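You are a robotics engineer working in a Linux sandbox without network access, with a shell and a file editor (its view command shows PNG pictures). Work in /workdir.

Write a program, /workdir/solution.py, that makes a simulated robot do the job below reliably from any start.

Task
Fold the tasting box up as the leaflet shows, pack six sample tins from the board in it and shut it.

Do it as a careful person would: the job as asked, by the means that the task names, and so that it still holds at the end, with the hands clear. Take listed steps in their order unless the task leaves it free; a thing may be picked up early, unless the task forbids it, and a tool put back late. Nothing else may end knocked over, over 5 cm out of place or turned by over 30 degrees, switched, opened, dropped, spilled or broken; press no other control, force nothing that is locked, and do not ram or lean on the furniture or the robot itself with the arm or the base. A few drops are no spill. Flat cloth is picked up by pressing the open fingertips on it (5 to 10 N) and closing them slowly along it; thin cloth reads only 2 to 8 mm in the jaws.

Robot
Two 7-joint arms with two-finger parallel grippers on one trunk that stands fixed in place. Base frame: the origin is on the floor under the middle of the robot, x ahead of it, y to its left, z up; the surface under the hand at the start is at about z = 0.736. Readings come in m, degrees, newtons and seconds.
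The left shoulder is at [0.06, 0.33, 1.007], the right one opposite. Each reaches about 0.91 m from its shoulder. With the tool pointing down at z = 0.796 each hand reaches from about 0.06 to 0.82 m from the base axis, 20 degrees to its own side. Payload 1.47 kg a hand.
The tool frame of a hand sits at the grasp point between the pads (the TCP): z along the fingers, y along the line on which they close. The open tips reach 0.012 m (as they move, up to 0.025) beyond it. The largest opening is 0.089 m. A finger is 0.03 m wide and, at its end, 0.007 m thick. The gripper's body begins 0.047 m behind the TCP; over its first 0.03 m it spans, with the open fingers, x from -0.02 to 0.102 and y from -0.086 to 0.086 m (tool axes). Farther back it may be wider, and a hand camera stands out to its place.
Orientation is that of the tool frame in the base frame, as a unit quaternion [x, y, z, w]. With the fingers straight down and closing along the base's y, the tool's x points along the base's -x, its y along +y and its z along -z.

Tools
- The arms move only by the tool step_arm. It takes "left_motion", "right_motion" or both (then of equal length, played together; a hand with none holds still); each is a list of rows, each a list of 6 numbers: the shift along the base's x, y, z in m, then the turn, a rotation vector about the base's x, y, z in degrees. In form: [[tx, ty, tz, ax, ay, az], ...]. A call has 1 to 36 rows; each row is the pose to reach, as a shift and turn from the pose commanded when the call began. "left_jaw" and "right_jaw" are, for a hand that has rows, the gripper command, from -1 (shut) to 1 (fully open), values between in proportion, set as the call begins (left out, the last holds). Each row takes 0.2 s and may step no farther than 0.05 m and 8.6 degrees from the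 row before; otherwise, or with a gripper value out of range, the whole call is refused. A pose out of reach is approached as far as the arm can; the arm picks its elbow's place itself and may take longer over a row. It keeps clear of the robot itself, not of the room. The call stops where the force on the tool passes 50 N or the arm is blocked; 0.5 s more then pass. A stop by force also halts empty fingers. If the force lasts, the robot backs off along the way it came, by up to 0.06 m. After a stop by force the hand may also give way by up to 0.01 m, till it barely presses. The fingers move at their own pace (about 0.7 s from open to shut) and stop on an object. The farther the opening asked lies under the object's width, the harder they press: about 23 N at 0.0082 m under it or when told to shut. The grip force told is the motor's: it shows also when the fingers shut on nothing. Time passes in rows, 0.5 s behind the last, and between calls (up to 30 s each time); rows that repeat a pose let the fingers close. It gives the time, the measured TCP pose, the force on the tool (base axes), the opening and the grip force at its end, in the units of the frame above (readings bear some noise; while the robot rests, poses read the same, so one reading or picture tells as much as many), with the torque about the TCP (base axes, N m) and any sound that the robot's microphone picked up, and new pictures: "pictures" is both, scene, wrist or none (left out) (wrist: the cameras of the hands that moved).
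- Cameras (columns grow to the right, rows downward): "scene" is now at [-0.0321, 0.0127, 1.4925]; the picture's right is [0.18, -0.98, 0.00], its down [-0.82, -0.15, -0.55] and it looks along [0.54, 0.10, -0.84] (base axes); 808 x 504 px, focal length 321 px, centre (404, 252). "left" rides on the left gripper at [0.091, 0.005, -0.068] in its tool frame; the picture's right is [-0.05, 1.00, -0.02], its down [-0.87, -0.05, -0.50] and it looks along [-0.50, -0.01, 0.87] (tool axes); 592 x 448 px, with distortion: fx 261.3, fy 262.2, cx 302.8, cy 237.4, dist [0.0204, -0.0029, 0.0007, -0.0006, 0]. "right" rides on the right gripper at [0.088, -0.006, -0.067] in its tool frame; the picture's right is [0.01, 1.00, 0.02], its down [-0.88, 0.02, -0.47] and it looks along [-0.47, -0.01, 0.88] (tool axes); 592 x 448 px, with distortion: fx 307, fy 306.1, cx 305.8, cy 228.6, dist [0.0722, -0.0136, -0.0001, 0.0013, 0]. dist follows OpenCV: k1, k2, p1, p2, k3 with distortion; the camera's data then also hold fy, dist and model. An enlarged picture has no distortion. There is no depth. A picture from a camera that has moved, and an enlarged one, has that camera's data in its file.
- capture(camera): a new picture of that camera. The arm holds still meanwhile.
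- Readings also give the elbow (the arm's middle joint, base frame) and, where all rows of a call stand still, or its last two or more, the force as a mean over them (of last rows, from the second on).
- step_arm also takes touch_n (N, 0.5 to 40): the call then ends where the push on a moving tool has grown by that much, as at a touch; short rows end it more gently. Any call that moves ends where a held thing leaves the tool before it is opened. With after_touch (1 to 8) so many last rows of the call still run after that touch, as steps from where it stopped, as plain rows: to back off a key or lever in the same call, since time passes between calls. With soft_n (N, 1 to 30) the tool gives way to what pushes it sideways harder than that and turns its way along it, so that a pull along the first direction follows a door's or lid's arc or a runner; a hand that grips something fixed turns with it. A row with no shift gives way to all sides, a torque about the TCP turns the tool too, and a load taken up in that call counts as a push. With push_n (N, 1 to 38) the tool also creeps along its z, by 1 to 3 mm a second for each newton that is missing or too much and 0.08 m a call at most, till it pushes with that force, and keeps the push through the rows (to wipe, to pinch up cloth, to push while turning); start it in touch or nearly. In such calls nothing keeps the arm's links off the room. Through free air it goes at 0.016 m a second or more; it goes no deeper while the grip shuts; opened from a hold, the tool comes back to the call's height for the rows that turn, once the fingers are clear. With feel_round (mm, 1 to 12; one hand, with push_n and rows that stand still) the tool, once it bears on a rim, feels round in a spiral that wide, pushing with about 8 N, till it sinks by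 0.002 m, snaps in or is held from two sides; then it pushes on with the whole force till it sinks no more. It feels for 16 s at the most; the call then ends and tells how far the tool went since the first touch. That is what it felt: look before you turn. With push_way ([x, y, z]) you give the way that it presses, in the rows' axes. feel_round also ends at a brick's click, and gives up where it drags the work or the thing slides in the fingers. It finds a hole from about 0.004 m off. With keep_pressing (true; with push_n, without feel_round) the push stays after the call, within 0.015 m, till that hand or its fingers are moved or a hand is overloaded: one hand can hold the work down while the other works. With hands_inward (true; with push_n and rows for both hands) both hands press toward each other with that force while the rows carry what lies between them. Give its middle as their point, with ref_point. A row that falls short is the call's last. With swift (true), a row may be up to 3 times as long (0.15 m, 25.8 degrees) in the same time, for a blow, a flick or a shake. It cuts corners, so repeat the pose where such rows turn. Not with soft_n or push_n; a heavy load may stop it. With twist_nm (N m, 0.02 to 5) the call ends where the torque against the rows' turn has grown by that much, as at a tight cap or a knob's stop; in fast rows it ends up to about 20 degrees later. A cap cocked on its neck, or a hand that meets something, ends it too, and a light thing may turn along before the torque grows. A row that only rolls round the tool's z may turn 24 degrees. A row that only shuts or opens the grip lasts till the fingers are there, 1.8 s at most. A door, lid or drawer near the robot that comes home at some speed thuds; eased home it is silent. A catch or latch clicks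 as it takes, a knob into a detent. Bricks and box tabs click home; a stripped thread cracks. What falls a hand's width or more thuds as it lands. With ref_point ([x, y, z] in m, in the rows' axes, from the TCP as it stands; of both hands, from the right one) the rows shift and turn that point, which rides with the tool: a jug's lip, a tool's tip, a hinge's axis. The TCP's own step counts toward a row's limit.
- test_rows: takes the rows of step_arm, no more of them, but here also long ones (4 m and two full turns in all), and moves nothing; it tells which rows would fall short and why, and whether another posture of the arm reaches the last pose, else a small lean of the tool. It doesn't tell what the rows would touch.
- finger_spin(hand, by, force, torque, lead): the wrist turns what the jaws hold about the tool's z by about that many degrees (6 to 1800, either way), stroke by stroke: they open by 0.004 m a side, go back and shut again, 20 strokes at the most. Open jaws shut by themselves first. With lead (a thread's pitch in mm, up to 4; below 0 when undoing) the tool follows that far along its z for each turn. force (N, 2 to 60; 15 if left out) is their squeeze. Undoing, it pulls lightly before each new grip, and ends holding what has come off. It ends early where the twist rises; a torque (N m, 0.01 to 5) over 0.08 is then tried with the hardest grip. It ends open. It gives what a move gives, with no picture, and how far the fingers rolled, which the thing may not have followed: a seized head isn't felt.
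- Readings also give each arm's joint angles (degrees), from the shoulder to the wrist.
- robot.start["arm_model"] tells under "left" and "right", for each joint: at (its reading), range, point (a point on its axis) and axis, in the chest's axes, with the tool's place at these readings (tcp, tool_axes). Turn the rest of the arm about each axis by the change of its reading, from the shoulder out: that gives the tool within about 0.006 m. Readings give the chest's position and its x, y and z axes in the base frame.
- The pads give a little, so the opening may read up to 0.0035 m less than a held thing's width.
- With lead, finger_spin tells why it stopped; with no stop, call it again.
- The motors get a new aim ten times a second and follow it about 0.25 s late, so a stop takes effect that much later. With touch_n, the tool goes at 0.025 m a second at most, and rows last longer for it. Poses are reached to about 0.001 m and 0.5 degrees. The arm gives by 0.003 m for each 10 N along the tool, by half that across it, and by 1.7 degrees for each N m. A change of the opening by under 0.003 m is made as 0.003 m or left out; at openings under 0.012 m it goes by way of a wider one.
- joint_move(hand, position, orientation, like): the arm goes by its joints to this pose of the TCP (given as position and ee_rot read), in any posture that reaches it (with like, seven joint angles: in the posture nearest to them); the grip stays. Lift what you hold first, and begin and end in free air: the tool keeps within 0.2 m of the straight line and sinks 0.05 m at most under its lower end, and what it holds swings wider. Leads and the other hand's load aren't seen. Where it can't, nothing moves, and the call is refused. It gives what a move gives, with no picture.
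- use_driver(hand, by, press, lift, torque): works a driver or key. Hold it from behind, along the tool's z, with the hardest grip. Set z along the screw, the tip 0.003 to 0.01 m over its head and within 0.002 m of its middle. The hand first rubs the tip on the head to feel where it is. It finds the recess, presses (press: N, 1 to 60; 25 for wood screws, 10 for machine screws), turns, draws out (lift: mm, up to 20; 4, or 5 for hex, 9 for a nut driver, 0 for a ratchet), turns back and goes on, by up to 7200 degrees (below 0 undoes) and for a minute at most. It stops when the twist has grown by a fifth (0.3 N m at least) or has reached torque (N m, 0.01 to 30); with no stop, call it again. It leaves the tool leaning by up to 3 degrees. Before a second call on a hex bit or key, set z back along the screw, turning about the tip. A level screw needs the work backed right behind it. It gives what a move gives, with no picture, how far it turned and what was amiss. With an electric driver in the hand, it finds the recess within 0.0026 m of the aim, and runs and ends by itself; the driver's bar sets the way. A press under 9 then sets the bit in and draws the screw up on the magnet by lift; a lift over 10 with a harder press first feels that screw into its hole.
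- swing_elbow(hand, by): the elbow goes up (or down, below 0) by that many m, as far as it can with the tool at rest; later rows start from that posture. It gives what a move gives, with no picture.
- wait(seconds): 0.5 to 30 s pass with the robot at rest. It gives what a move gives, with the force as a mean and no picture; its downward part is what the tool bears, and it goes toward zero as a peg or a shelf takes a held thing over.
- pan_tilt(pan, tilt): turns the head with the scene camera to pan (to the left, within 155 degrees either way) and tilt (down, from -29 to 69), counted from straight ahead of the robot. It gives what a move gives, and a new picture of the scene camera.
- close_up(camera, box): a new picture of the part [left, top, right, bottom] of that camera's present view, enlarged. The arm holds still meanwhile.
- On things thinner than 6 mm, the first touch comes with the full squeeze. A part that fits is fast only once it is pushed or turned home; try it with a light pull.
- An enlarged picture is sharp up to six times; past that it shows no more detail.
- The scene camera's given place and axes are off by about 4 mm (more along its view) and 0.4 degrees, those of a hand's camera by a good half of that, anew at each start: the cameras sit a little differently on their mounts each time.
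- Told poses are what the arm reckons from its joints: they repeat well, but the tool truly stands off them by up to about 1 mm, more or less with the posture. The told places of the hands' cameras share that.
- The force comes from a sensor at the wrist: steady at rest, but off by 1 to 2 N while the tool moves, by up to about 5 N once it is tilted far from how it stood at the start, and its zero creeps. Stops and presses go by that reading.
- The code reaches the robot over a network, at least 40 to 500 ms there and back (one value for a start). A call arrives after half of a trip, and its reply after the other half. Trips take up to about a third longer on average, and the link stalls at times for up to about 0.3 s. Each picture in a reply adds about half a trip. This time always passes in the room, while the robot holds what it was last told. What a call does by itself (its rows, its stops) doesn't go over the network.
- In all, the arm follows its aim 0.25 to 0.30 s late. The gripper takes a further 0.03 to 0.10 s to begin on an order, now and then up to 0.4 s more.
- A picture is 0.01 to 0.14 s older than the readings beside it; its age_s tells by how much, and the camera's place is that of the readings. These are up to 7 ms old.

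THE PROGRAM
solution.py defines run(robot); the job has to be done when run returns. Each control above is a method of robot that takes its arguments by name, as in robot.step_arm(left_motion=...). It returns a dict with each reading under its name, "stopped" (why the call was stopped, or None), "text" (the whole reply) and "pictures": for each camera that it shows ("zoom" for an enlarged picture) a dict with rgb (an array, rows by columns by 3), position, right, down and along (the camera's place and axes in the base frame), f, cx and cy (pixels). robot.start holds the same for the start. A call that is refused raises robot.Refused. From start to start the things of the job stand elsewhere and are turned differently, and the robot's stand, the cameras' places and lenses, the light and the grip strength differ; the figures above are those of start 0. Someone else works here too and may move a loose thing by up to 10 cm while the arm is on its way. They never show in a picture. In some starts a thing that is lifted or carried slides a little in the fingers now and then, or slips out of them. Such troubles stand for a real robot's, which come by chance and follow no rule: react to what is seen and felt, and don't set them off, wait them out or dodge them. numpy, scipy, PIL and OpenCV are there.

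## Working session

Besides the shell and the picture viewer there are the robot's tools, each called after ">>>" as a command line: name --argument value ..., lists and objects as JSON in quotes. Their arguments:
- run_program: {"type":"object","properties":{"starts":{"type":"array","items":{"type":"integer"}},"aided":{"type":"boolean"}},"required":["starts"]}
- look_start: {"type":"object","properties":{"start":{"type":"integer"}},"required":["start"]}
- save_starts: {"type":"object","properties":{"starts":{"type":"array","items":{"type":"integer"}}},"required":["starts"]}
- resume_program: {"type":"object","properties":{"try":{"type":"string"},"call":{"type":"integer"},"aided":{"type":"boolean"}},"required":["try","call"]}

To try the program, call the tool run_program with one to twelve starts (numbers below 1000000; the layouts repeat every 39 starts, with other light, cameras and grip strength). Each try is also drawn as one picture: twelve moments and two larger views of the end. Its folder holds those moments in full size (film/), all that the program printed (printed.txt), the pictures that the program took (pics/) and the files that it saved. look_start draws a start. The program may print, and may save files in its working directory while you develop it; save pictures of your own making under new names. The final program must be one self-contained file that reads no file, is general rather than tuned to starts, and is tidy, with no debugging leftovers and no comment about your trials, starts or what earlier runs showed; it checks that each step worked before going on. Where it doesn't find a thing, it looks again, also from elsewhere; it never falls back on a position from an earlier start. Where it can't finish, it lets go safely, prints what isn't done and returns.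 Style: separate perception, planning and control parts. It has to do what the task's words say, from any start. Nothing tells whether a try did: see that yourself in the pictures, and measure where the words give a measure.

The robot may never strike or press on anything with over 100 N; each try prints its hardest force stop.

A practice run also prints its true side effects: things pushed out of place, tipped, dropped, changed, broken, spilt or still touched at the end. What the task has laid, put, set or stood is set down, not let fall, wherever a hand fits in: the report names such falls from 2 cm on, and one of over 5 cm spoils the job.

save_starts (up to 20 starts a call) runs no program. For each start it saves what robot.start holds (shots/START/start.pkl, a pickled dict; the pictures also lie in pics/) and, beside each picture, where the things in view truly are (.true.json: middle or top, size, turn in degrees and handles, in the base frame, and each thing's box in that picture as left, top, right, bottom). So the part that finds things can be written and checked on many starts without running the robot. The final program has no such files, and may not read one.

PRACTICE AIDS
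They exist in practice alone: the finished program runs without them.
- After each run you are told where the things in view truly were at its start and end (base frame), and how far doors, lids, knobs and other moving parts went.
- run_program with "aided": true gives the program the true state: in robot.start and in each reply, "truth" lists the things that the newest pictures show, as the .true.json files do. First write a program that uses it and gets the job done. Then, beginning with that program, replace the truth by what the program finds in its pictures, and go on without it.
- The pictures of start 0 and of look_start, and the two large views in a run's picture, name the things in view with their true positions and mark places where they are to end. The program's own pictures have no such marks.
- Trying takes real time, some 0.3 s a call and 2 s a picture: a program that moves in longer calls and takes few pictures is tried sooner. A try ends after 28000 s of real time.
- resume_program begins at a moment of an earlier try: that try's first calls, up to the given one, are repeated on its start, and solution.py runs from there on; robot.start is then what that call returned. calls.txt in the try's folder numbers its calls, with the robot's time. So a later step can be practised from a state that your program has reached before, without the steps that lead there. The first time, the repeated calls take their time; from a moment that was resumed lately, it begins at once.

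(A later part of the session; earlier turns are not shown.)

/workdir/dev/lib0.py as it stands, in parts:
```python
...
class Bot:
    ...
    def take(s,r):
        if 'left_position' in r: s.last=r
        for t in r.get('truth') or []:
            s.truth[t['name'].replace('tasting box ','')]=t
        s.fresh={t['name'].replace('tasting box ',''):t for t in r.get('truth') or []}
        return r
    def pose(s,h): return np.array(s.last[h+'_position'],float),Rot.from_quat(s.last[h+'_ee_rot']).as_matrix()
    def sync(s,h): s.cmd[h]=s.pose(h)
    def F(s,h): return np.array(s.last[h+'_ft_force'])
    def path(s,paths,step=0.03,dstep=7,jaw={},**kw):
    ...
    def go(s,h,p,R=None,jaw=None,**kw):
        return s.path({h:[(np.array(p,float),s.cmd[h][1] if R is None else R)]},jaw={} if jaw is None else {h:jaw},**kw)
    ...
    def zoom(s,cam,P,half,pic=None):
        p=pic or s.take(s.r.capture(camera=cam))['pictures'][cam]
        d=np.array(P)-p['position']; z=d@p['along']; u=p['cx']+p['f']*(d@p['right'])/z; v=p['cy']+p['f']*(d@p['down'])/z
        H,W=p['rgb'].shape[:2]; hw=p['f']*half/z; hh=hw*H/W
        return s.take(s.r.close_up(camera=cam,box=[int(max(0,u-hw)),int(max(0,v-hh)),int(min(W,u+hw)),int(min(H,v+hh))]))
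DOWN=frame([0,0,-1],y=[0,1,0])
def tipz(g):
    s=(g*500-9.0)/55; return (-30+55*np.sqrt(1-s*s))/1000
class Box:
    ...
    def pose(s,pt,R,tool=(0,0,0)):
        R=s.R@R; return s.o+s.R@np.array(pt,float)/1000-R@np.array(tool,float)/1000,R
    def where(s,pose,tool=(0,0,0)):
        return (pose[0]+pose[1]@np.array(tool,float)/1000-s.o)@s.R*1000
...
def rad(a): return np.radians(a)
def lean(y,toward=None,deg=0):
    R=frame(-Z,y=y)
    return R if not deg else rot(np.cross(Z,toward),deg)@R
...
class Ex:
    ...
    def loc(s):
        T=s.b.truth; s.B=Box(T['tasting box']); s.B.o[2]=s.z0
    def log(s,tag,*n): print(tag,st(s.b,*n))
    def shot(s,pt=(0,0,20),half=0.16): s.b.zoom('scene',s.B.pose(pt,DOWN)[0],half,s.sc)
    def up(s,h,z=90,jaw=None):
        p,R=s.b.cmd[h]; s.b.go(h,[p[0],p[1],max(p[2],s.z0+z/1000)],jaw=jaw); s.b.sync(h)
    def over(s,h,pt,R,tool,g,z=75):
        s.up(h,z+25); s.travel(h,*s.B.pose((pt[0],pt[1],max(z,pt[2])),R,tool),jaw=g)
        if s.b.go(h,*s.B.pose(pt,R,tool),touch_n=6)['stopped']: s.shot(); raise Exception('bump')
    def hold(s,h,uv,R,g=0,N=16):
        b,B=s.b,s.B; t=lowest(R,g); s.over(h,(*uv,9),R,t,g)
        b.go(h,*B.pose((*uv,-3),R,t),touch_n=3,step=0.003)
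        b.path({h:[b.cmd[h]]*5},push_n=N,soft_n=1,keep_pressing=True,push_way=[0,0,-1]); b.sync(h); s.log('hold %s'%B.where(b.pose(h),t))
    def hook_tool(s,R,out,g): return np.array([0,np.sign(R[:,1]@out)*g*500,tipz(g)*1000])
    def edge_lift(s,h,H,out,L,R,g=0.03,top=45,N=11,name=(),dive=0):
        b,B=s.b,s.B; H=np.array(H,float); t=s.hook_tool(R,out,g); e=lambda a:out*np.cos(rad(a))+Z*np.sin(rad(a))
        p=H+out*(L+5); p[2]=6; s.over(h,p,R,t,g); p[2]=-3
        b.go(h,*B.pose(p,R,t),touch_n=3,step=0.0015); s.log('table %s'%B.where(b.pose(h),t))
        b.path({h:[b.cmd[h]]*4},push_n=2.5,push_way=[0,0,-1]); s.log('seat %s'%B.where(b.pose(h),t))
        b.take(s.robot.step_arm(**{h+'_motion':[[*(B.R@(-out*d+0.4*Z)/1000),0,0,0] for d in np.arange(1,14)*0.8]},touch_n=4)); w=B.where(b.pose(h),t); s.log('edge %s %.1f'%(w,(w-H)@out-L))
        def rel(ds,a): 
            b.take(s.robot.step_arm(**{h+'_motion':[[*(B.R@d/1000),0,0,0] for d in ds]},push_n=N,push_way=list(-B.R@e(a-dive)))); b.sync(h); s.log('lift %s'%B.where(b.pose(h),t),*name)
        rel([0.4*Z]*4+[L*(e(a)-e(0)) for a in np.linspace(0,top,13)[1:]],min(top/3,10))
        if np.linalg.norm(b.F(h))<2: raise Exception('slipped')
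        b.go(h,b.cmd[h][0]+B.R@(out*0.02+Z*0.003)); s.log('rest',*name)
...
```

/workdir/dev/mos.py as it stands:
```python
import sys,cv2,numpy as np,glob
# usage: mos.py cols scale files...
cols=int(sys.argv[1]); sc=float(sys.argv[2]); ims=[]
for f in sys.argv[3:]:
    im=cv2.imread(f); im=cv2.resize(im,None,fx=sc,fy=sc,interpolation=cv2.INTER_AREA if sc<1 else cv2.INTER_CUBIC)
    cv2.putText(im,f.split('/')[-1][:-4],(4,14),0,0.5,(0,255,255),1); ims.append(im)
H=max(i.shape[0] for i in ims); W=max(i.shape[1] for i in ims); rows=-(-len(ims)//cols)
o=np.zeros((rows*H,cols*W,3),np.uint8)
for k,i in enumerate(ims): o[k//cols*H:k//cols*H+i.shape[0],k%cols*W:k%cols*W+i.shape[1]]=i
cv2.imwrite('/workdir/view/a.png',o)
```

```bash
cd /workdir && cat > dev/last.sh <<'E'
#!/bin/bash
cd /workdir; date; d=$(ls -d runs/* | tail -1); head -c -1900 $d/printed.txt | grep -v ': touch' | head -${1:-30}; echo; tail -${2:-14} $d/calls.txt | sed 's/ s step_arm//' | tr '\n' ';'; python3 dev/mos.py ${3:-2} ${4:-0.8} $d/pics/*zoom.png
E
chmod +x dev/last.sh; dev/last.sh
```

```text
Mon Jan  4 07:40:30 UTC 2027
table [  -0.5 -139.9    0.5]  box [0.554, 0.159, 0.744] -97.0 0 FL [-0.7, 0.5, 16.6] FR [0.0, 0.5, 0.3] t=134.6
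seat [  -0.2 -139.9    0.5]  box [0.554, 0.159, 0.744] -97.0 0 FL [-0.8, 0.4, 16.5] FR [-0.2, 0.3, 2.3] t=136.3
edge [  -0.2 -133.4    0.6] -1.3  box [0.554, 0.159, 0.744] -97.0 0 FL [-0.5, 0.3, 16.3] FR [0.0, -0.3, 0.9] t=139.2
lift [   2.  -116.7   32. ] right side=40.8 box [0.555, 0.162, 0.744] -97.0 0 FL [-0.1, 4.1, 15.9] FR [-2.0, -8.3, 2.7] t=143.4
rest right side=15.6 box [0.555, 0.162, 0.744] -97.0 0 FL [-0.2, 4.0, 15.8] FR [-0.2, 0.2, -0.1] t=144.6
over right side=135.4 box [0.555, 0.162, 0.744] -97.0 0 FL [0.2, 4.0, 15.3] FR [-1.7, -3.8, 2.7] t=150.6
rest right side=70.1 box [0.555, 0.162, 0.744] -97.0 0 FL [0.0, 4.0, 15.5] FR [

79 182.3;80 184.0;81 187.7;82 189.7;83 191.6;84 193.1;85 195.4;86 197.8;87 200.5;88 204.3;89 206.3;90 208.0;91 210.0;92 214.1;[ WARN:0@0.014] global loadsave.cpp:275 findDecoder imread_('runs/013_start2/pics/*zoom.png'): can't open/read file: check file path/integrity
Traceback (most recent call last):
  File "/workdir/dev/mos.py", line 5, in <module>
    im=cv2.imread(f); im=cv2.resize(im,None,fx=sc,fy=sc,interpolation=cv2.INTER_AREA if sc<1 else cv2.INTER_CUBIC)
                         ~~~~~~~~~~^^^^^^^^^^^^^^^^^^^^^^^^^^^^^^^^^^^^^^^^^^^^^^^^^^^^^^^^^^^^^^^^^^^^^^^^^^^^^^^
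cv2.error: OpenCV(4.12.0) /io/opencv/modules/imgproc/src/resize.cpp:4208: error: (-215:Assertion failed) !ssize.empty() in function 'resize'
```

View /workdir/view/a.png

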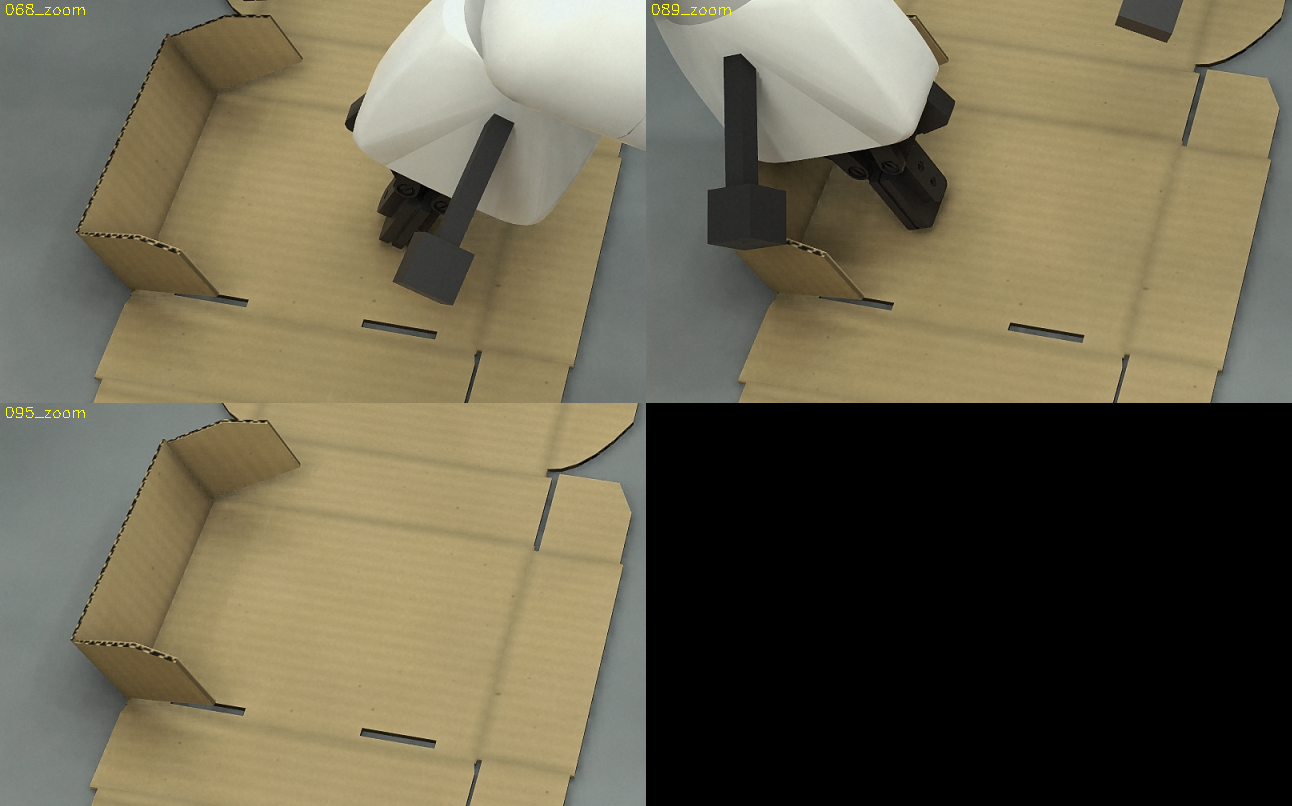

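```bash
cd /workdir && python3 - <<'E'
s=open('/workdir/dev/lib0.py').read()
s=s.replace("rel([0.4*Z]*4+[L*(e(a)-e(0)) for a in np.linspace(0,top,13)[1:]],min(top/3,10))","rel([0.2*Z]*6+[L*(e(a)-e(0)) for a in top*np.linspace(0,1,15)[1:]**1.6],min(top/3,10))")
open('/workdir/dev/lib0.py','w').write(s)
E
cat > dev/e5.py <<'E'
def run(robot):
    x=Ex(robot); b,B=x.b,x.B
    n=('front wall','wall top','inner wall'); R=lean(U,-U,8); h='left'; t=x.hook_tool(R,-U,0.036)
    e=lambda a:-U*np.cos(rad(a))+Z*np.sin(rad(a))
    ds=[0.2*Z]*7+[99.5*(e(a)-e(0)) for a in 30*np.linspace(0,1,15)[1:]**1.8]
    b.take(robot.step_arm(left_motion=[[*(B.R@d/1000),0,0,0] for d in ds],push_n=8,push_way=list(B.R@U))); b.sync(h); x.log('lift %s'%B.where(b.pose(h),t),*n)
    x.shot()
    b.go(h,b.cmd[h][0]+B.R@(-U*0.03+Z*0.003)); x.log('rest',*n)
E
cat dev/lib0.py dev/e5.py > solution.py
```

```text
(no output)
```

>>> resume_program --try "013_start2" --call 91 --aided true

```text
start 2: the program ran to its end; ended at 218 s after 4 calls; force stops 0; side effects: taster is still touched; picture: runs/014_start2/film.png
truly, at the start (base frame, m): tasting box middle [0.552, 0.159, 0.744], turned -97.0 degrees; sample tin middle [0.529, -0.057, 0.764], turned -16.0 degrees; tasting box inside top [0.553, 0.159, 0.745], turned -97.0 degrees; sample tin middle [0.676, -0.095, 0.764], turned 92.0 degrees; sample tin middle [0.515, -0.132, 0.764], turned 132.0 degrees; sample tin middle [0.585, -0.087, 0.764], turned -33.0 degrees; sample tin middle [0.674, -0.169, 0.764], turned -41.0 degrees; sample tin middle [0.607, -0.154, 0.764], turned -102.0 degrees; tasting box wall top middle [0.432, 0.174, 0.744], turned to -0.0 degrees (shut 90.0, open 0.0); tasting box inner wall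 middle [0.405, 0.177, 0.744], turned to 0.0 degrees (shut 90.0, open 0.0); tasting box front wall middle [0.459, 0.17, 0.744], turned to -0.0 degrees (shut 90.0, open 0.0); tasting box right front ear middle [0.444, 0.061, 0.744], turned to -0.0 degrees (shut 90.0, open 0.0); tasting box left front ear middle [0.471, 0.28, 0.744], turned to -0.0 degrees (shut 90.0, open 0.0); tasting box right side middle [0.538, 0.049, 0.744], turned to 0.0 degrees (shut 90.0, open 0.0); tasting box left side middle [0.565, 0.269, 0.744], turned to 0.0 degrees (shut 90.0, open 0.0); board middle [0.599, -0.129, 0.747], turned -102.0 degrees
truly, at the end (base frame, m): tasting box middle [0.559, 0.161, 0.744], turned -97.0 degrees; sample tin middle [0.529, -0.057, 0.764], turned -16.0 degrees; tasting box inside top [0.561, 0.161, 0.745], turned -97.0 degrees; sample tin middle [0.515, -0.132, 0.764], turned 132.0 degrees; sample tin middle [0.585, -0.087, 0.764], turned -33.0 degrees; sample tin middle [0.607, -0.154, 0.764], turned -102.0 degrees; tasting box right side middle [0.547, 0.065, 0.766], turned to 66.2 degrees (shut 90.0, open 0.0); tasting box right back ear middle [0.621, 0.081, 0.776], turned to 78.3 degrees (shut 90.0, open 0.0); tasting box inner wall middle [0.413, 0.179, 0.744], turned to -0.1 degrees (shut 90.0, open 0.0); tasting box right front ear middle [0.478, 0.1, 0.777], turned to 76.0 degrees (shut 90.0, open 0.0); tasting box wall top middle [0.439, 0.176, 0.744], turned to -0.3 degrees (shut 90.0, open 0.0); tasting box back wall middle [0.652, 0.149, 0.744], turned to 0.0 degrees (shut 90.0, open 0.0); tasting box front wall middle [0.467, 0.172, 0.744], turned to 0.5 degrees (shut 90.0, open 0.0); tasting box left back ear middle [0.639, 0.225,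 0.777], turned to 77.7 degrees (shut 90.0, open 0.0); tasting box left front ear middle [0.497, 0.241, 0.778], turned to 77.7 degrees (shut 90.0, open 0.0); tasting box left side middle [0.571, 0.257, 0.765], turned to 64.1 degrees (shut 90.0, open 0.0)
truly, parts that move: tasting box wall top turns from 90 (shut) to 0 (open) degrees: -0 at the start, -0.3 to -0 on the way, -0.3 at the end; tasting box inner wall turns from 90 (shut) to 0 (open) degrees: 0 at the start, -0.1 to 0 on the way, -0.1 at the end; tasting box front wall turns from 90 (shut) to 0 (open) degrees: -0 at the start, -0 to 0.5 on the way, 0.5 at the end; tasting box right front ear turns from 90 (shut) to 0 (open) degrees: -0 at the start, -1.6 to 145.7 on the way, 76 at the end; tasting box left front ear turns from 90 (shut) to 0 (open) degrees: -0 at the start, -0 to 77.9 on the way, 77.7 at the end; tasting box right side turns from 90 (shut) to 0 (open) degrees: 0 at the start, 0 to 135.4 on the way, 66.2 at the end; tasting box left side turns from 90 (shut) to 0 (open) degrees: 0 at the start, 0 to 64.1 on the way, 64.1 at the end; tasting box left back ear turns from 90 (shut) to 0 (open) degrees: 77.8 at the start, 77.7 to 77.8 on the way, 77.7 at the end
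lift [-148.    -0.3   50.5] front wall=0.5 wall top=-0.3 inner wall=-0.1 box [0.559, 0.161, 0.744] -97.0 0 FL [0.4, -0.6, -0.1] FR [0.6, -0.6, 15.8] t=215.7
rest front wall=0.5 wall top=-0.3 inner wall=-0.1 box [0.559, 0.161, 0.744] -97.0 0 FL [0.5, -0.3, 0.1] FR [0.8, -0.7, 15.8] t=217.5
```

```bash
cd /workdir && dev/last.sh
```

```text
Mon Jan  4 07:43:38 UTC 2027

82 189.7;83 191.6;84 193.1;85 195.4;86 197.8;87 200.5;88 204.3;89 206.3;90 208.0;91 210.0;92 210.3 s capture;93 215.7;94 216.0 s close_up;95 217.5;
```

```bash
cd /workdir && cat > dev/e5.py <<'E'
def run(robot):
    x=Ex(robot); b,B=x.b,x.B
    n=('front wall','wall top','inner wall'); R=lean(U,-U,8); h='left'; t=x.hook_tool(R,-U,0.036)
    x.shot((-165,0,0),0.09); b.zoom('left',B.pose((-170,0,0),DOWN)[0],0.03)
    def rel(d):
        b.take(robot.step_arm(left_motion=[[*(B.R@np.array(d)/1000),0,0,0]]*2)); print(B.where(b.pose(h),t),b.F(h),b.F('right'),[b.fresh[k]['now'] for k in n],b.truth['tasting box']['centre'])
    for i in range(4): rel((0.7,0,0))
    b.zoom('left',B.pose((-170,0,0),DOWN)[0],0.03)
    for i in range(6): rel((0.15,0,0.7))
    b.zoom('left',B.pose((-170,0,0),DOWN)[0],0.03)
E
cat dev/lib0.py dev/e5.py > solution.py
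```

```text
(no output)
```

>>> resume_program --try "013_start2" --call 91 --aided true

```text
start 2: the program ran to its end; ended at 228 s after 18 calls; force stops 0; side effects: taster is still touched; taster inner is still touched; picture: runs/015_start2/film.png
truly, at the start (base frame, m): tasting box middle [0.552, 0.159, 0.744], turned -97.0 degrees; sample tin middle [0.529, -0.057, 0.764], turned -16.0 degrees; tasting box inside top [0.553, 0.159, 0.745], turned -97.0 degrees; sample tin middle [0.676, -0.095, 0.764], turned 92.0 degrees; sample tin middle [0.515, -0.132, 0.764], turned 132.0 degrees; sample tin middle [0.585, -0.087, 0.764], turned -33.0 degrees; sample tin middle [0.674, -0.169, 0.764], turned -41.0 degrees; sample tin middle [0.607, -0.154, 0.764], turned -102.0 degrees; tasting box wall top middle [0.432, 0.174, 0.744], turned to -0.0 degrees (shut 90.0, open 0.0); tasting box inner wall middle [0.405, 0.177, 0.744], turned to 0.0 degrees (shut 90.0, open 0.0); tasting box front wall middle [0.459, 0.17, 0.744], turned to -0.0 degrees (shut 90.0, open 0.0); tasting box right front ear middle [0.444, 0.061, 0.744], turned to -0.0 degrees (shut 90.0, open 0.0); tasting box left front ear middle [0.471, 0.28, 0.744], turned to -0.0 degrees (shut 90.0, open 0.0); tasting box right side middle [0.538, 0.049, 0.744], turned to 0.0 degrees (shut 90.0, open 0.0); tasting box left side middle [0.565, 0.269, 0.744], turned to 0.0 degrees (shut 90.0, open 0.0); board middle [0.599, -0.129, 0.747], turned -102.0 degrees
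truly, at the end (base frame, m): tasting box middle [0.556, 0.162, 0.744], turned -97.0 degrees; sample tin middle [0.529, -0.057, 0.764], turned -16.0 degrees; tasting box inside top [0.557, 0.162, 0.745], turned -97.0 degrees; sample tin middle [0.676, -0.095, 0.764], turned 92.0 degrees; sample tin middle [0.515, -0.132, 0.764], turned 132.0 degrees; sample tin middle [0.585, -0.087, 0.764], turned -33.0 degrees; sample tin middle [0.607, -0.154, 0.764], turned -102.0 degrees; tasting box inner wall middle [0.409, 0.179, 0.746], turned to 0.4 degrees (shut 90.0, open 0.0); tasting box wall top middle [0.436, 0.176, 0.745], turned to 0.6 degrees (shut 90.0, open 0.0); tasting box right side middle [0.545, 0.066, 0.766], turned to 66.2 degrees (shut 90.0, open 0.0); tasting box front wall middle [0.463, 0.173, 0.744], turned to 1.7 degrees (shut 90.0, open 0.0); tasting box right back ear middle [0.618, 0.082, 0.776], turned to 78.4 degrees (shut 90.0, open 0.0); tasting box right front ear middle [0.475, 0.1, 0.777], turned to 76.0 degrees (shut 90.0, open 0.0); tasting box back wall middle [0.648, 0.151, 0.744], turned to 0.0 degrees (shut 90.0, open 0.0); tasting box left front ear middle [0.493, 0.241, 0.778], turned to 77.8 degrees (shut 90.0, open 0.0); tasting box left back ear middle [0.635, 0.226, 0.777], turned to 77.8 degrees (shut 90.0, open 0.0)
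truly, parts that move: tasting box wall top turns from 90 (shut) to 0 (open) degrees: -0 at the start, -0 to 0.6 on the way, 0.6 at the end; tasting box inner wall turns from 90 (shut) to 0 (open) degrees: 0 at the start, 0 to 0.4 on the way, 0.4 at the end; tasting box front wall turns from 90 (shut) to 0 (open) degrees: -0 at the start, -0 to 1.7 on the way, 1.7 at the end; tasting box right front ear turns from 90 (shut) to 0 (open) degrees: -0 at the start, -0 to 76 on the way, 76 at the end; tasting box left front ear turns from 90 (shut) to 0 (open) degrees: -0 at the start, -0 to 77.8 on the way, 77.8 at the end; tasting box right side turns from 90 (shut) to 0 (open) degrees: 0 at the start, 0 to 66.2 on the way, 66.2 at the end; tasting box left side turns from 90 (shut) to 0 (open) degrees: 0 at the start, 0 to 64.1 on the way, 64.1 at the end; tasting box right back ear turns from 90 (shut) to 0 (open) degrees: 78.4 at the start, 78.4 to 78.4 on the way, 78.4 at the end
[-170.2   -0.1    1. ] [-0.7 -0.2  1.9] [-1.7 -0.7 16.2] [0.0, -0.0, -0.0] [0.555, 0.162, 0.744]
[-169.5    0.1    1.2] [ 0.4 -0.1 -0.2] [-1.8 -0.8 16.2] [0.0, -0.0, -0.0] [0.555, 0.162, 0.744]
[-169.3    0.     1. ] [-0.8  0.   2.3] [-1.7 -0.7 16.1] [0.0, -0.0, -0.0] [0.555, 0.162, 0.744]
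[-169.     0.1    1.1] [-1.2 -0.6  0.1] [-1.6 -0.6 16.1] [0.0, -0.0, -0.0] [0.555, 0.162, 0.744]
[-168.8    0.1    1. ] [-1.9  1.4  0.1] [-1.4 -0.5 16.1] [0.0, -0.0, -0.0] [0.555, 0.162, 0.744]
[-168.6    0.     1.9] [-2.5  1.3 -0.1] [-1.5 -0.5 16. ] [0.4, -0.0, -0.0] [0.555, 0.162, 0.744]
[-168.6    0.2    2.9] [-2.6 -0.3 -0.5] [-1.3 -0.5 15.9] [0.9, 0.1, 0.0] [0.556, 0.162, 0.744]
[-168.5    0.3    2.9] [-2.4 -0.1 -0.5] [-1.2 -0.4 15.9] [0.9, 0.1, 0.0] [0.556, 0.162, 0.744]
[-168.3    0.2    4. ] [-2.6  0.  -0.8] [-1.1 -0.4 15.7] [1.3, 0.4, 0.2] [0.556, 0.162, 0.744]
[-168.3    0.1    4.8] [-2.4  1.4 -0.5] [-1.  -0.4 15.8] [1.6, 0.6, 0.4] [0.556, 0.162, 0.744]
```

```bash
cd /workdir && dev/last.sh 30 2
```

```text
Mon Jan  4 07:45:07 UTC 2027

108 226.8 s capture;109 227.3 s close_up;
```

View /workdir/view/a.png

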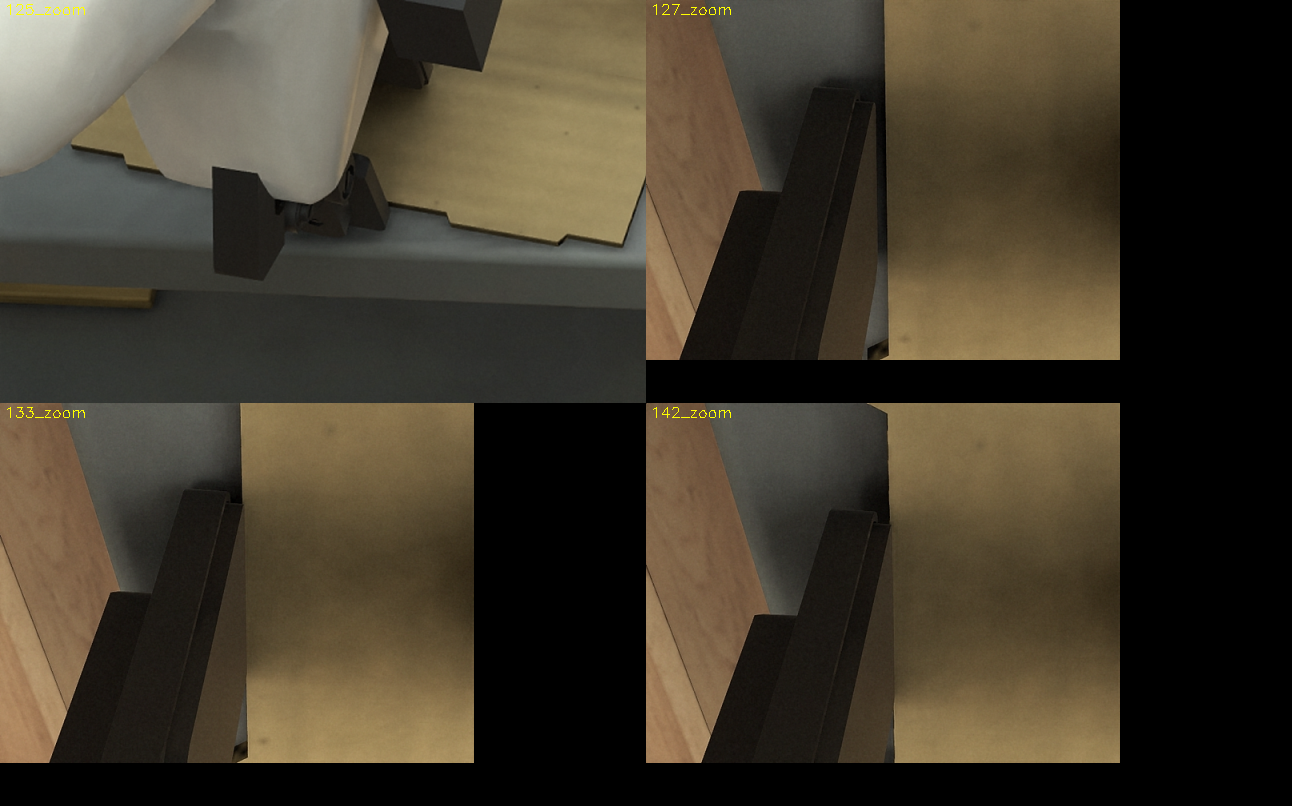

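```bash
cd /workdir
python3 - <<'E'
s=open('/workdir/dev/lib0.py').read()
s+='''    def lift2(s,h,H,out,L,R,g=0.036,top=45,N=8,name=(),steps=(0.25,0.6,1)):
        b,B=s.b,s.B; H=np.array(H,float); t=s.hook_tool(R,out,g); e=lambda a:out*np.cos(rad(a))+Z*np.sin(rad(a))
        def rel(ds,**kw):
            p,R=b.cmd[h]; return b.path({h:[(p+B.R@d/1000,R) for d in ds]},**kw)
        p=H+out*(L+5); p[2]=6; s.over(h,p,R,t,g); F0=b.F(h); F=lambda:(b.F(h)-F0)@B.R; p[2]=-3
        b.go(h,*B.pose(p,R,t),touch_n=3,step=0.0015)
        for i in range(4):
            if F()[2]>1.5: break
            rel([-Z*1.0])
        rel([Z*(F()[2]*0.3+0.1)]); w=B.where(b.pose(h),t); print('seat',i,w,F())
        d=(w-H)@out-L
        for i in range(6):
            rel([-out*d*k/3 for k in(1,2,3)]); n=F()@out; print('pre',B.where(b.pose(h),t),F())
            if n>N-2: break
            d=min(2.5,(N-n)/3.5)
        a0=0
        for f in steps:
            a1=top*f; d=np.clip((N-F()@e(a0))/3.5,-2,2)
            rel([L*(e(a0+(a1-a0)*k)-e(a0))-e(a1)*d*k for k in np.linspace(0,1,5)[1:]]); a0=a1; s.log('lift %s %.1f %.1f'%(B.where(b.pose(h),t),F()@e(a0),F()@e(a0-90)),*name)
        rel([out*22+Z*3]); s.log('rest',*name)
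'''
open('/workdir/dev/lib0.py','w').write(s)
E
cat > dev/e5.py <<'E'
def run(robot):
    x=Ex(robot); b=x.b
    n=('front wall','wall top','inner wall'); R=lean(U,-U,8); h='left'
    x.up('left',60)
    x.hold('right',(25,-30),lean(-V,-V+0.4*U,28)); x.loc(); B=x.B
    x.lift2('left',(-69,0,1.5),-U,99.5,R,name=n,top=36,N=6)
    n+=('left side','right side','left front ear','right front ear')
    R=lean(U); g=0.034; t=np.array([0,17,tipz(g)*1000]); v=8
    e=lambda a:-U*np.cos(rad(a))+Z*np.sin(rad(a)); H=np.array([-69,v,1.5])
    P=lambda u,z:B.pose((u,v,z),R,t)
    b.path({h:[P(-192,60),P(-192,3)]},jaw={h:g},step=0.015)
    def E(a,d): q=H+99*e(a)-U*13-Z*d; return P(q[0],q[2])
    b.path({h:[E(a,np.interp(a,[10,40],[15,14])) for a in np.arange(10,61,5)]}); x.log('60',*n)
    b.path({h:[E(a,14) for a in np.arange(65,101,5)]}); x.log('100',*n); x.shot((-50,0,40),0.13)
    for u,z in ((-52,78),(-42,66),(-39,56),(-39,50),(-39,43),(-38,30),(-38,18)):
        r=b.go(h,*P(u,z),step=0.004,touch_n=25); x.log((u,z),*n)
        if z in(66,50,18): x.shot((-50,0,40),0.13)
        if r['stopped']: break
E
cat dev/lib0.py dev/e5.py > solution.py
```

```text
(no output)
```

>>> resume_program --try "013_start2" --call 91 --aided true

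```text
start 2: the program ran to its end; ended at 270 s after 35 calls; force stops 0; side effects: taster is still touched; picture: runs/016_start2/film.png
truly, at the start (base frame, m): tasting box middle [0.552, 0.159, 0.744], turned -97.0 degrees; sample tin middle [0.529, -0.057, 0.764], turned -16.0 degrees; tasting box inside top [0.553, 0.159, 0.745], turned -97.0 degrees; sample tin middle [0.676, -0.095, 0.764], turned 92.0 degrees; sample tin middle [0.515, -0.132, 0.764], turned 132.0 degrees; sample tin middle [0.585, -0.087, 0.764], turned -33.0 degrees; sample tin middle [0.674, -0.169, 0.764], turned -41.0 degrees; sample tin middle [0.607, -0.154, 0.764], turned -102.0 degrees; tasting box wall top middle [0.432, 0.174, 0.744], turned to -0.0 degrees (shut 90.0, open 0.0); tasting box inner wall middle [0.405, 0.177, 0.744], turned to 0.0 degrees (shut 90.0, open 0.0); tasting box front wall middle [0.459, 0.17, 0.744], turned to -0.0 degrees (shut 90.0, open 0.0); tasting box right front ear middle [0.444, 0.061, 0.744], turned to -0.0 degrees (shut 90.0, open 0.0); tasting box left front ear middle [0.471, 0.28, 0.744], turned to -0.0 degrees (shut 90.0, open 0.0); tasting box right side middle [0.538, 0.049, 0.744], turned to 0.0 degrees (shut 90.0, open 0.0); tasting box left side middle [0.565, 0.269, 0.744], turned to 0.0 degrees (shut 90.0, open 0.0); board middle [0.599, -0.129, 0.747], turned -102.0 degrees
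truly, at the end (base frame, m): tasting box middle [0.556, 0.161, 0.744], turned -97.0 degrees; sample tin middle [0.529, -0.057, 0.764], turned -16.0 degrees; tasting box inside top [0.557, 0.161, 0.745], turned -97.0 degrees; sample tin middle [0.515, -0.132, 0.764], turned 132.0 degrees; sample tin middle [0.585, -0.087, 0.764], turned -33.0 degrees; sample tin middle [0.607, -0.154, 0.764], turned -102.0 degrees; tasting box front wall middle [0.463, 0.172, 0.744], turned to 0.0 degrees (shut 90.0, open 0.0); tasting box right side middle [0.544, 0.065, 0.766], turned to 66.2 degrees (shut 90.0, open 0.0); tasting box left front ear middle [0.493, 0.24, 0.778], turned to 77.8 degrees (shut 90.0, open 0.0); tasting box right back ear middle [0.618, 0.081, 0.776], turned to 78.4 degrees (shut 90.0, open 0.0); tasting box wall top middle [0.436, 0.175, 0.744], turned to 0.2 degrees (shut 90.0, open 0.0); tasting box right front ear middle [0.475, 0.1, 0.777], turned to 76.0 degrees (shut 90.0, open 0.0); tasting box back wall middle [0.648, 0.15, 0.744], turned to 0.0 degrees (shut 90.0, open 0.0); tasting box inner wall middle [0.409, 0.178, 0.744], turned to 0.4 degrees (shut 90.0, open 0.0); tasting box left side middle [0.567, 0.257, 0.765], turned to 64.1 degrees (shut 90.0, open 0.0); tasting box left back ear middle [0.635, 0.225, 0.777], turned to 77.7 degrees (shut 90.0, open 0.0)
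truly, parts that move: tasting box wall top turns from 90 (shut) to 0 (open) degrees: -0 at the start, -0 to 3.2 on the way, 0.2 at the end; tasting box inner wall turns from 90 (shut) to 0 (open) degrees: 0 at the start, 0 to 2.8 on the way, 0.4 at the end; tasting box front wall turns from 90 (shut) to 0 (open) degrees: -0 at the start, -0 to 5.4 on the way, 0 at the end; tasting box right front ear turns from 90 (shut) to 0 (open) degrees: -0 at the start, -0 to 76 on the way, 76 at the end; tasting box left front ear turns from 90 (shut) to 0 (open) degrees: -0 at the start, -0 to 77.8 on the way, 77.8 at the end; tasting box right side turns from 90 (shut) to 0 (open) degrees: 0 at the start, 0 to 66.2 on the way, 66.2 at the end; tasting box left side turns from 90 (shut) to 0 (open) degrees: 0 at the start, 0 to 64.1 on the way, 64.1 at the end; tasting box right back ear turns from 90 (shut) to 0 (open) degrees: 78.4 at the start, 78.4 to 78.4 on the way, 78.4 at the end
0.3  0.1]
lift [-167.4    0.5   15.4] 3.7 1.3 front wall=5.4 wall top=3.2 inner wall=2.8 box [0.555, 0.161, 0.744] -97.0 0 FL [-2.6, 0.6, -0.5] FR [-1.0, -0.3, 15.3] t=241.7
lift [-159.4    0.2   37.3] 0.4 0.8 front wall=0.0 wall top=0.2 inner wall=0.4 box [0.556, 0.161, 0.744] -97.0 0 FL [0.5, -0.5, -0.4] FR [-1.1, -0.4, 15.5] t=244.2
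lift [-146.9    0.4   57.8] 0.3 0.6 front wall=0.0 wall top=0.2 inner wall=0.4 box [0.556, 0.161, 0.744] -97.0 0 FL [0.6, -0.2, -0.1] FR [-0.9, -0.4, 15.4] t=245.9
rest front wall=0.0 wall top=0.2 inner wall=0.4 box [0.556, 0.161, 0.744] -97.0 0 FL [0.8, -0.2, -0.3] FR [-0.3, -0.2, 15.4] t=247.8
60 front wall=0.0 wall top=0.2 inner wall=0.4 left side=64.1 right side=66.2 left front ear=77.8 right front ear=76.0 box [0.556, 0.161, 0.744] -97.0 0 FL [0.4, -0.6, 0.3] FR [-0.4, 0.0, 15.5] t=254.3
100 front wall=0.0 wall top=0.2 inner wall=0.4 left side=64.1 right side=66.2 left front ear=77.8 right front ear=76.0 box [0.556, 0.161, 0.744] -97.0 0 FL [0.5, -0.8, -0.1] FR [-0.5, -0.1, 15.7] t=256.8
(-52, 78) front wall=0.0 wall top=0.2 inner wall=0.4 left side=64.1 right side=66.2 left front ear=77.8 right front ear=76.0 box [0.556, 0.161, 0.744] -97.0 0 FL [0.5, -0.2, -0.7] FR [-0.3, -0.2, 15.7] t=259.1
(-42, 66) front wall=0.0 wall top=0.2 inner wall=0.4 left side=64.1 right side=66.2 left front ear=77.8 right front ear=76.0 box [0.556, 0.161, 0.744] -97.0 0 FL [0.4, -0.1, 0.4] FR [-0.2, 0.1, 15.4] t=260.9
(-39, 56) front wall=0.0 wall top=0.2 inner wall=0.4 left side=64.1 right side=66.2 left front ear=77.8 right front ear=76.0 box [0.556, 0.161, 0.744] -97.0 0 FL [0.8, -0.4, -0.3] FR [-0.3, -0.2, 15.5] t=263.0
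(-39, 50) front wall=0.0 wall top=0.2 inner wall=0.4 left side=64.1 right side=66.2 left front ear=77.8 right front ear=76.0 box [0.556, 0.161, 0.744] -97.0 0 FL [0.8, -0.5, 0.5] FR [-0.4, -0.1, 15.6] t=264.3
(-39, 43) front wall=0.0 wall top=0.2 inner wall=0.4 left side=64.1 right side=66.2 left front ear=77.8 right front ear=76.0 box [0.556, 0.161, 0.744] -97.0 0 FL [0.7, -0.5, 0.1] FR [-0.2, 0.0, 15.5] t=266.2
(-38, 30) front wall=0.0 wall top=0.2 inner wall=0.4 left side=64.1 right side=66.2 left front ear=77.8 right front ear=76.0 box [0.556, 0.161, 0.744] -97.0 0 FL [0.5, -0.3, 0.0] FR [-0.4, 0.0, 15.5] t=267.9
(-38, 18) front wall=0.0 wall top=0.2 inner wall=0.4 left side=64.1 right side=66.2 left front ear=77.8 right front ear=76.0 box [0.556, 0.161, 0.744] -97.0 0 FL [0.8, -0.3, 0.3] FR [0.0, 0.0, 15.3] t=269.4
```

```bash
cd /workdir && dev/last.sh 30 14
```

```text
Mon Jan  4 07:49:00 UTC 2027
turned -180.19129517253796 [58.3, 47.8, -34.4, 79.4, 59.9, 63.0, 11.3]
hold [ 25.4 -28.2  -0.1]  box [0.555, 0.161, 0.744] -97.0 0 FL [0.7, -0.1, 0.2] FR [-1.9, -0.8, 14.6] t=226.7
seat 1 [-173.5   -0.     1.1] [-0.2  0.3  0. ]
pre [-169.4   -0.3    1.2] [-2.9 -0.2 -0.6]
pre [-168.9    0.1    1.1] [-4.5 -0.3  0.1]
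lift [-167.4    0.5   15.4] 3.7 1.3 front wall=5.4 wall top=3.2 inner wall=2.8 box [0.555, 0.161, 0.744] -97.0 0 FL [-2.6, 0.6, -0.5] FR [-1.0, -0.3, 15.3] t=241.7
lift [-159.4    0.2   37.3] 0.4 0.8 front wall=0.0 wall top=0.2 inner wall=0.4 box [0.556, 0.161, 0.744] -97.0 0 FL [0.5, -0.5, -0.4] FR [-1.1, -0.4, 15.5] t=244.2
lift [-146.9    0.4   57.8] 0.3 0.6 front wall=0.0 wall top=0.2 inner wall=0.4 box [0.556, 0.161, 0.744] -97.0 0 FL [0.6, -0.2, -0.1] FR [-0.9, -0.4, 15.4] t=245.9
rest front wall=0.0 wall top=0.2 inner wall=0.4 box [0.556, 0.161, 0.744] -97.0 0 FL [0.8, -0.2, -

113 250.4;114 254.3;115 256.8;116 257.2 s close_up;117 259.1;118 260.9;119 261.3 s close_up;120 263.0;121 264.3;122 264.7 s close_up;123 266.2;124 267.9;125 269.4;126 269.8 s close_up;
```

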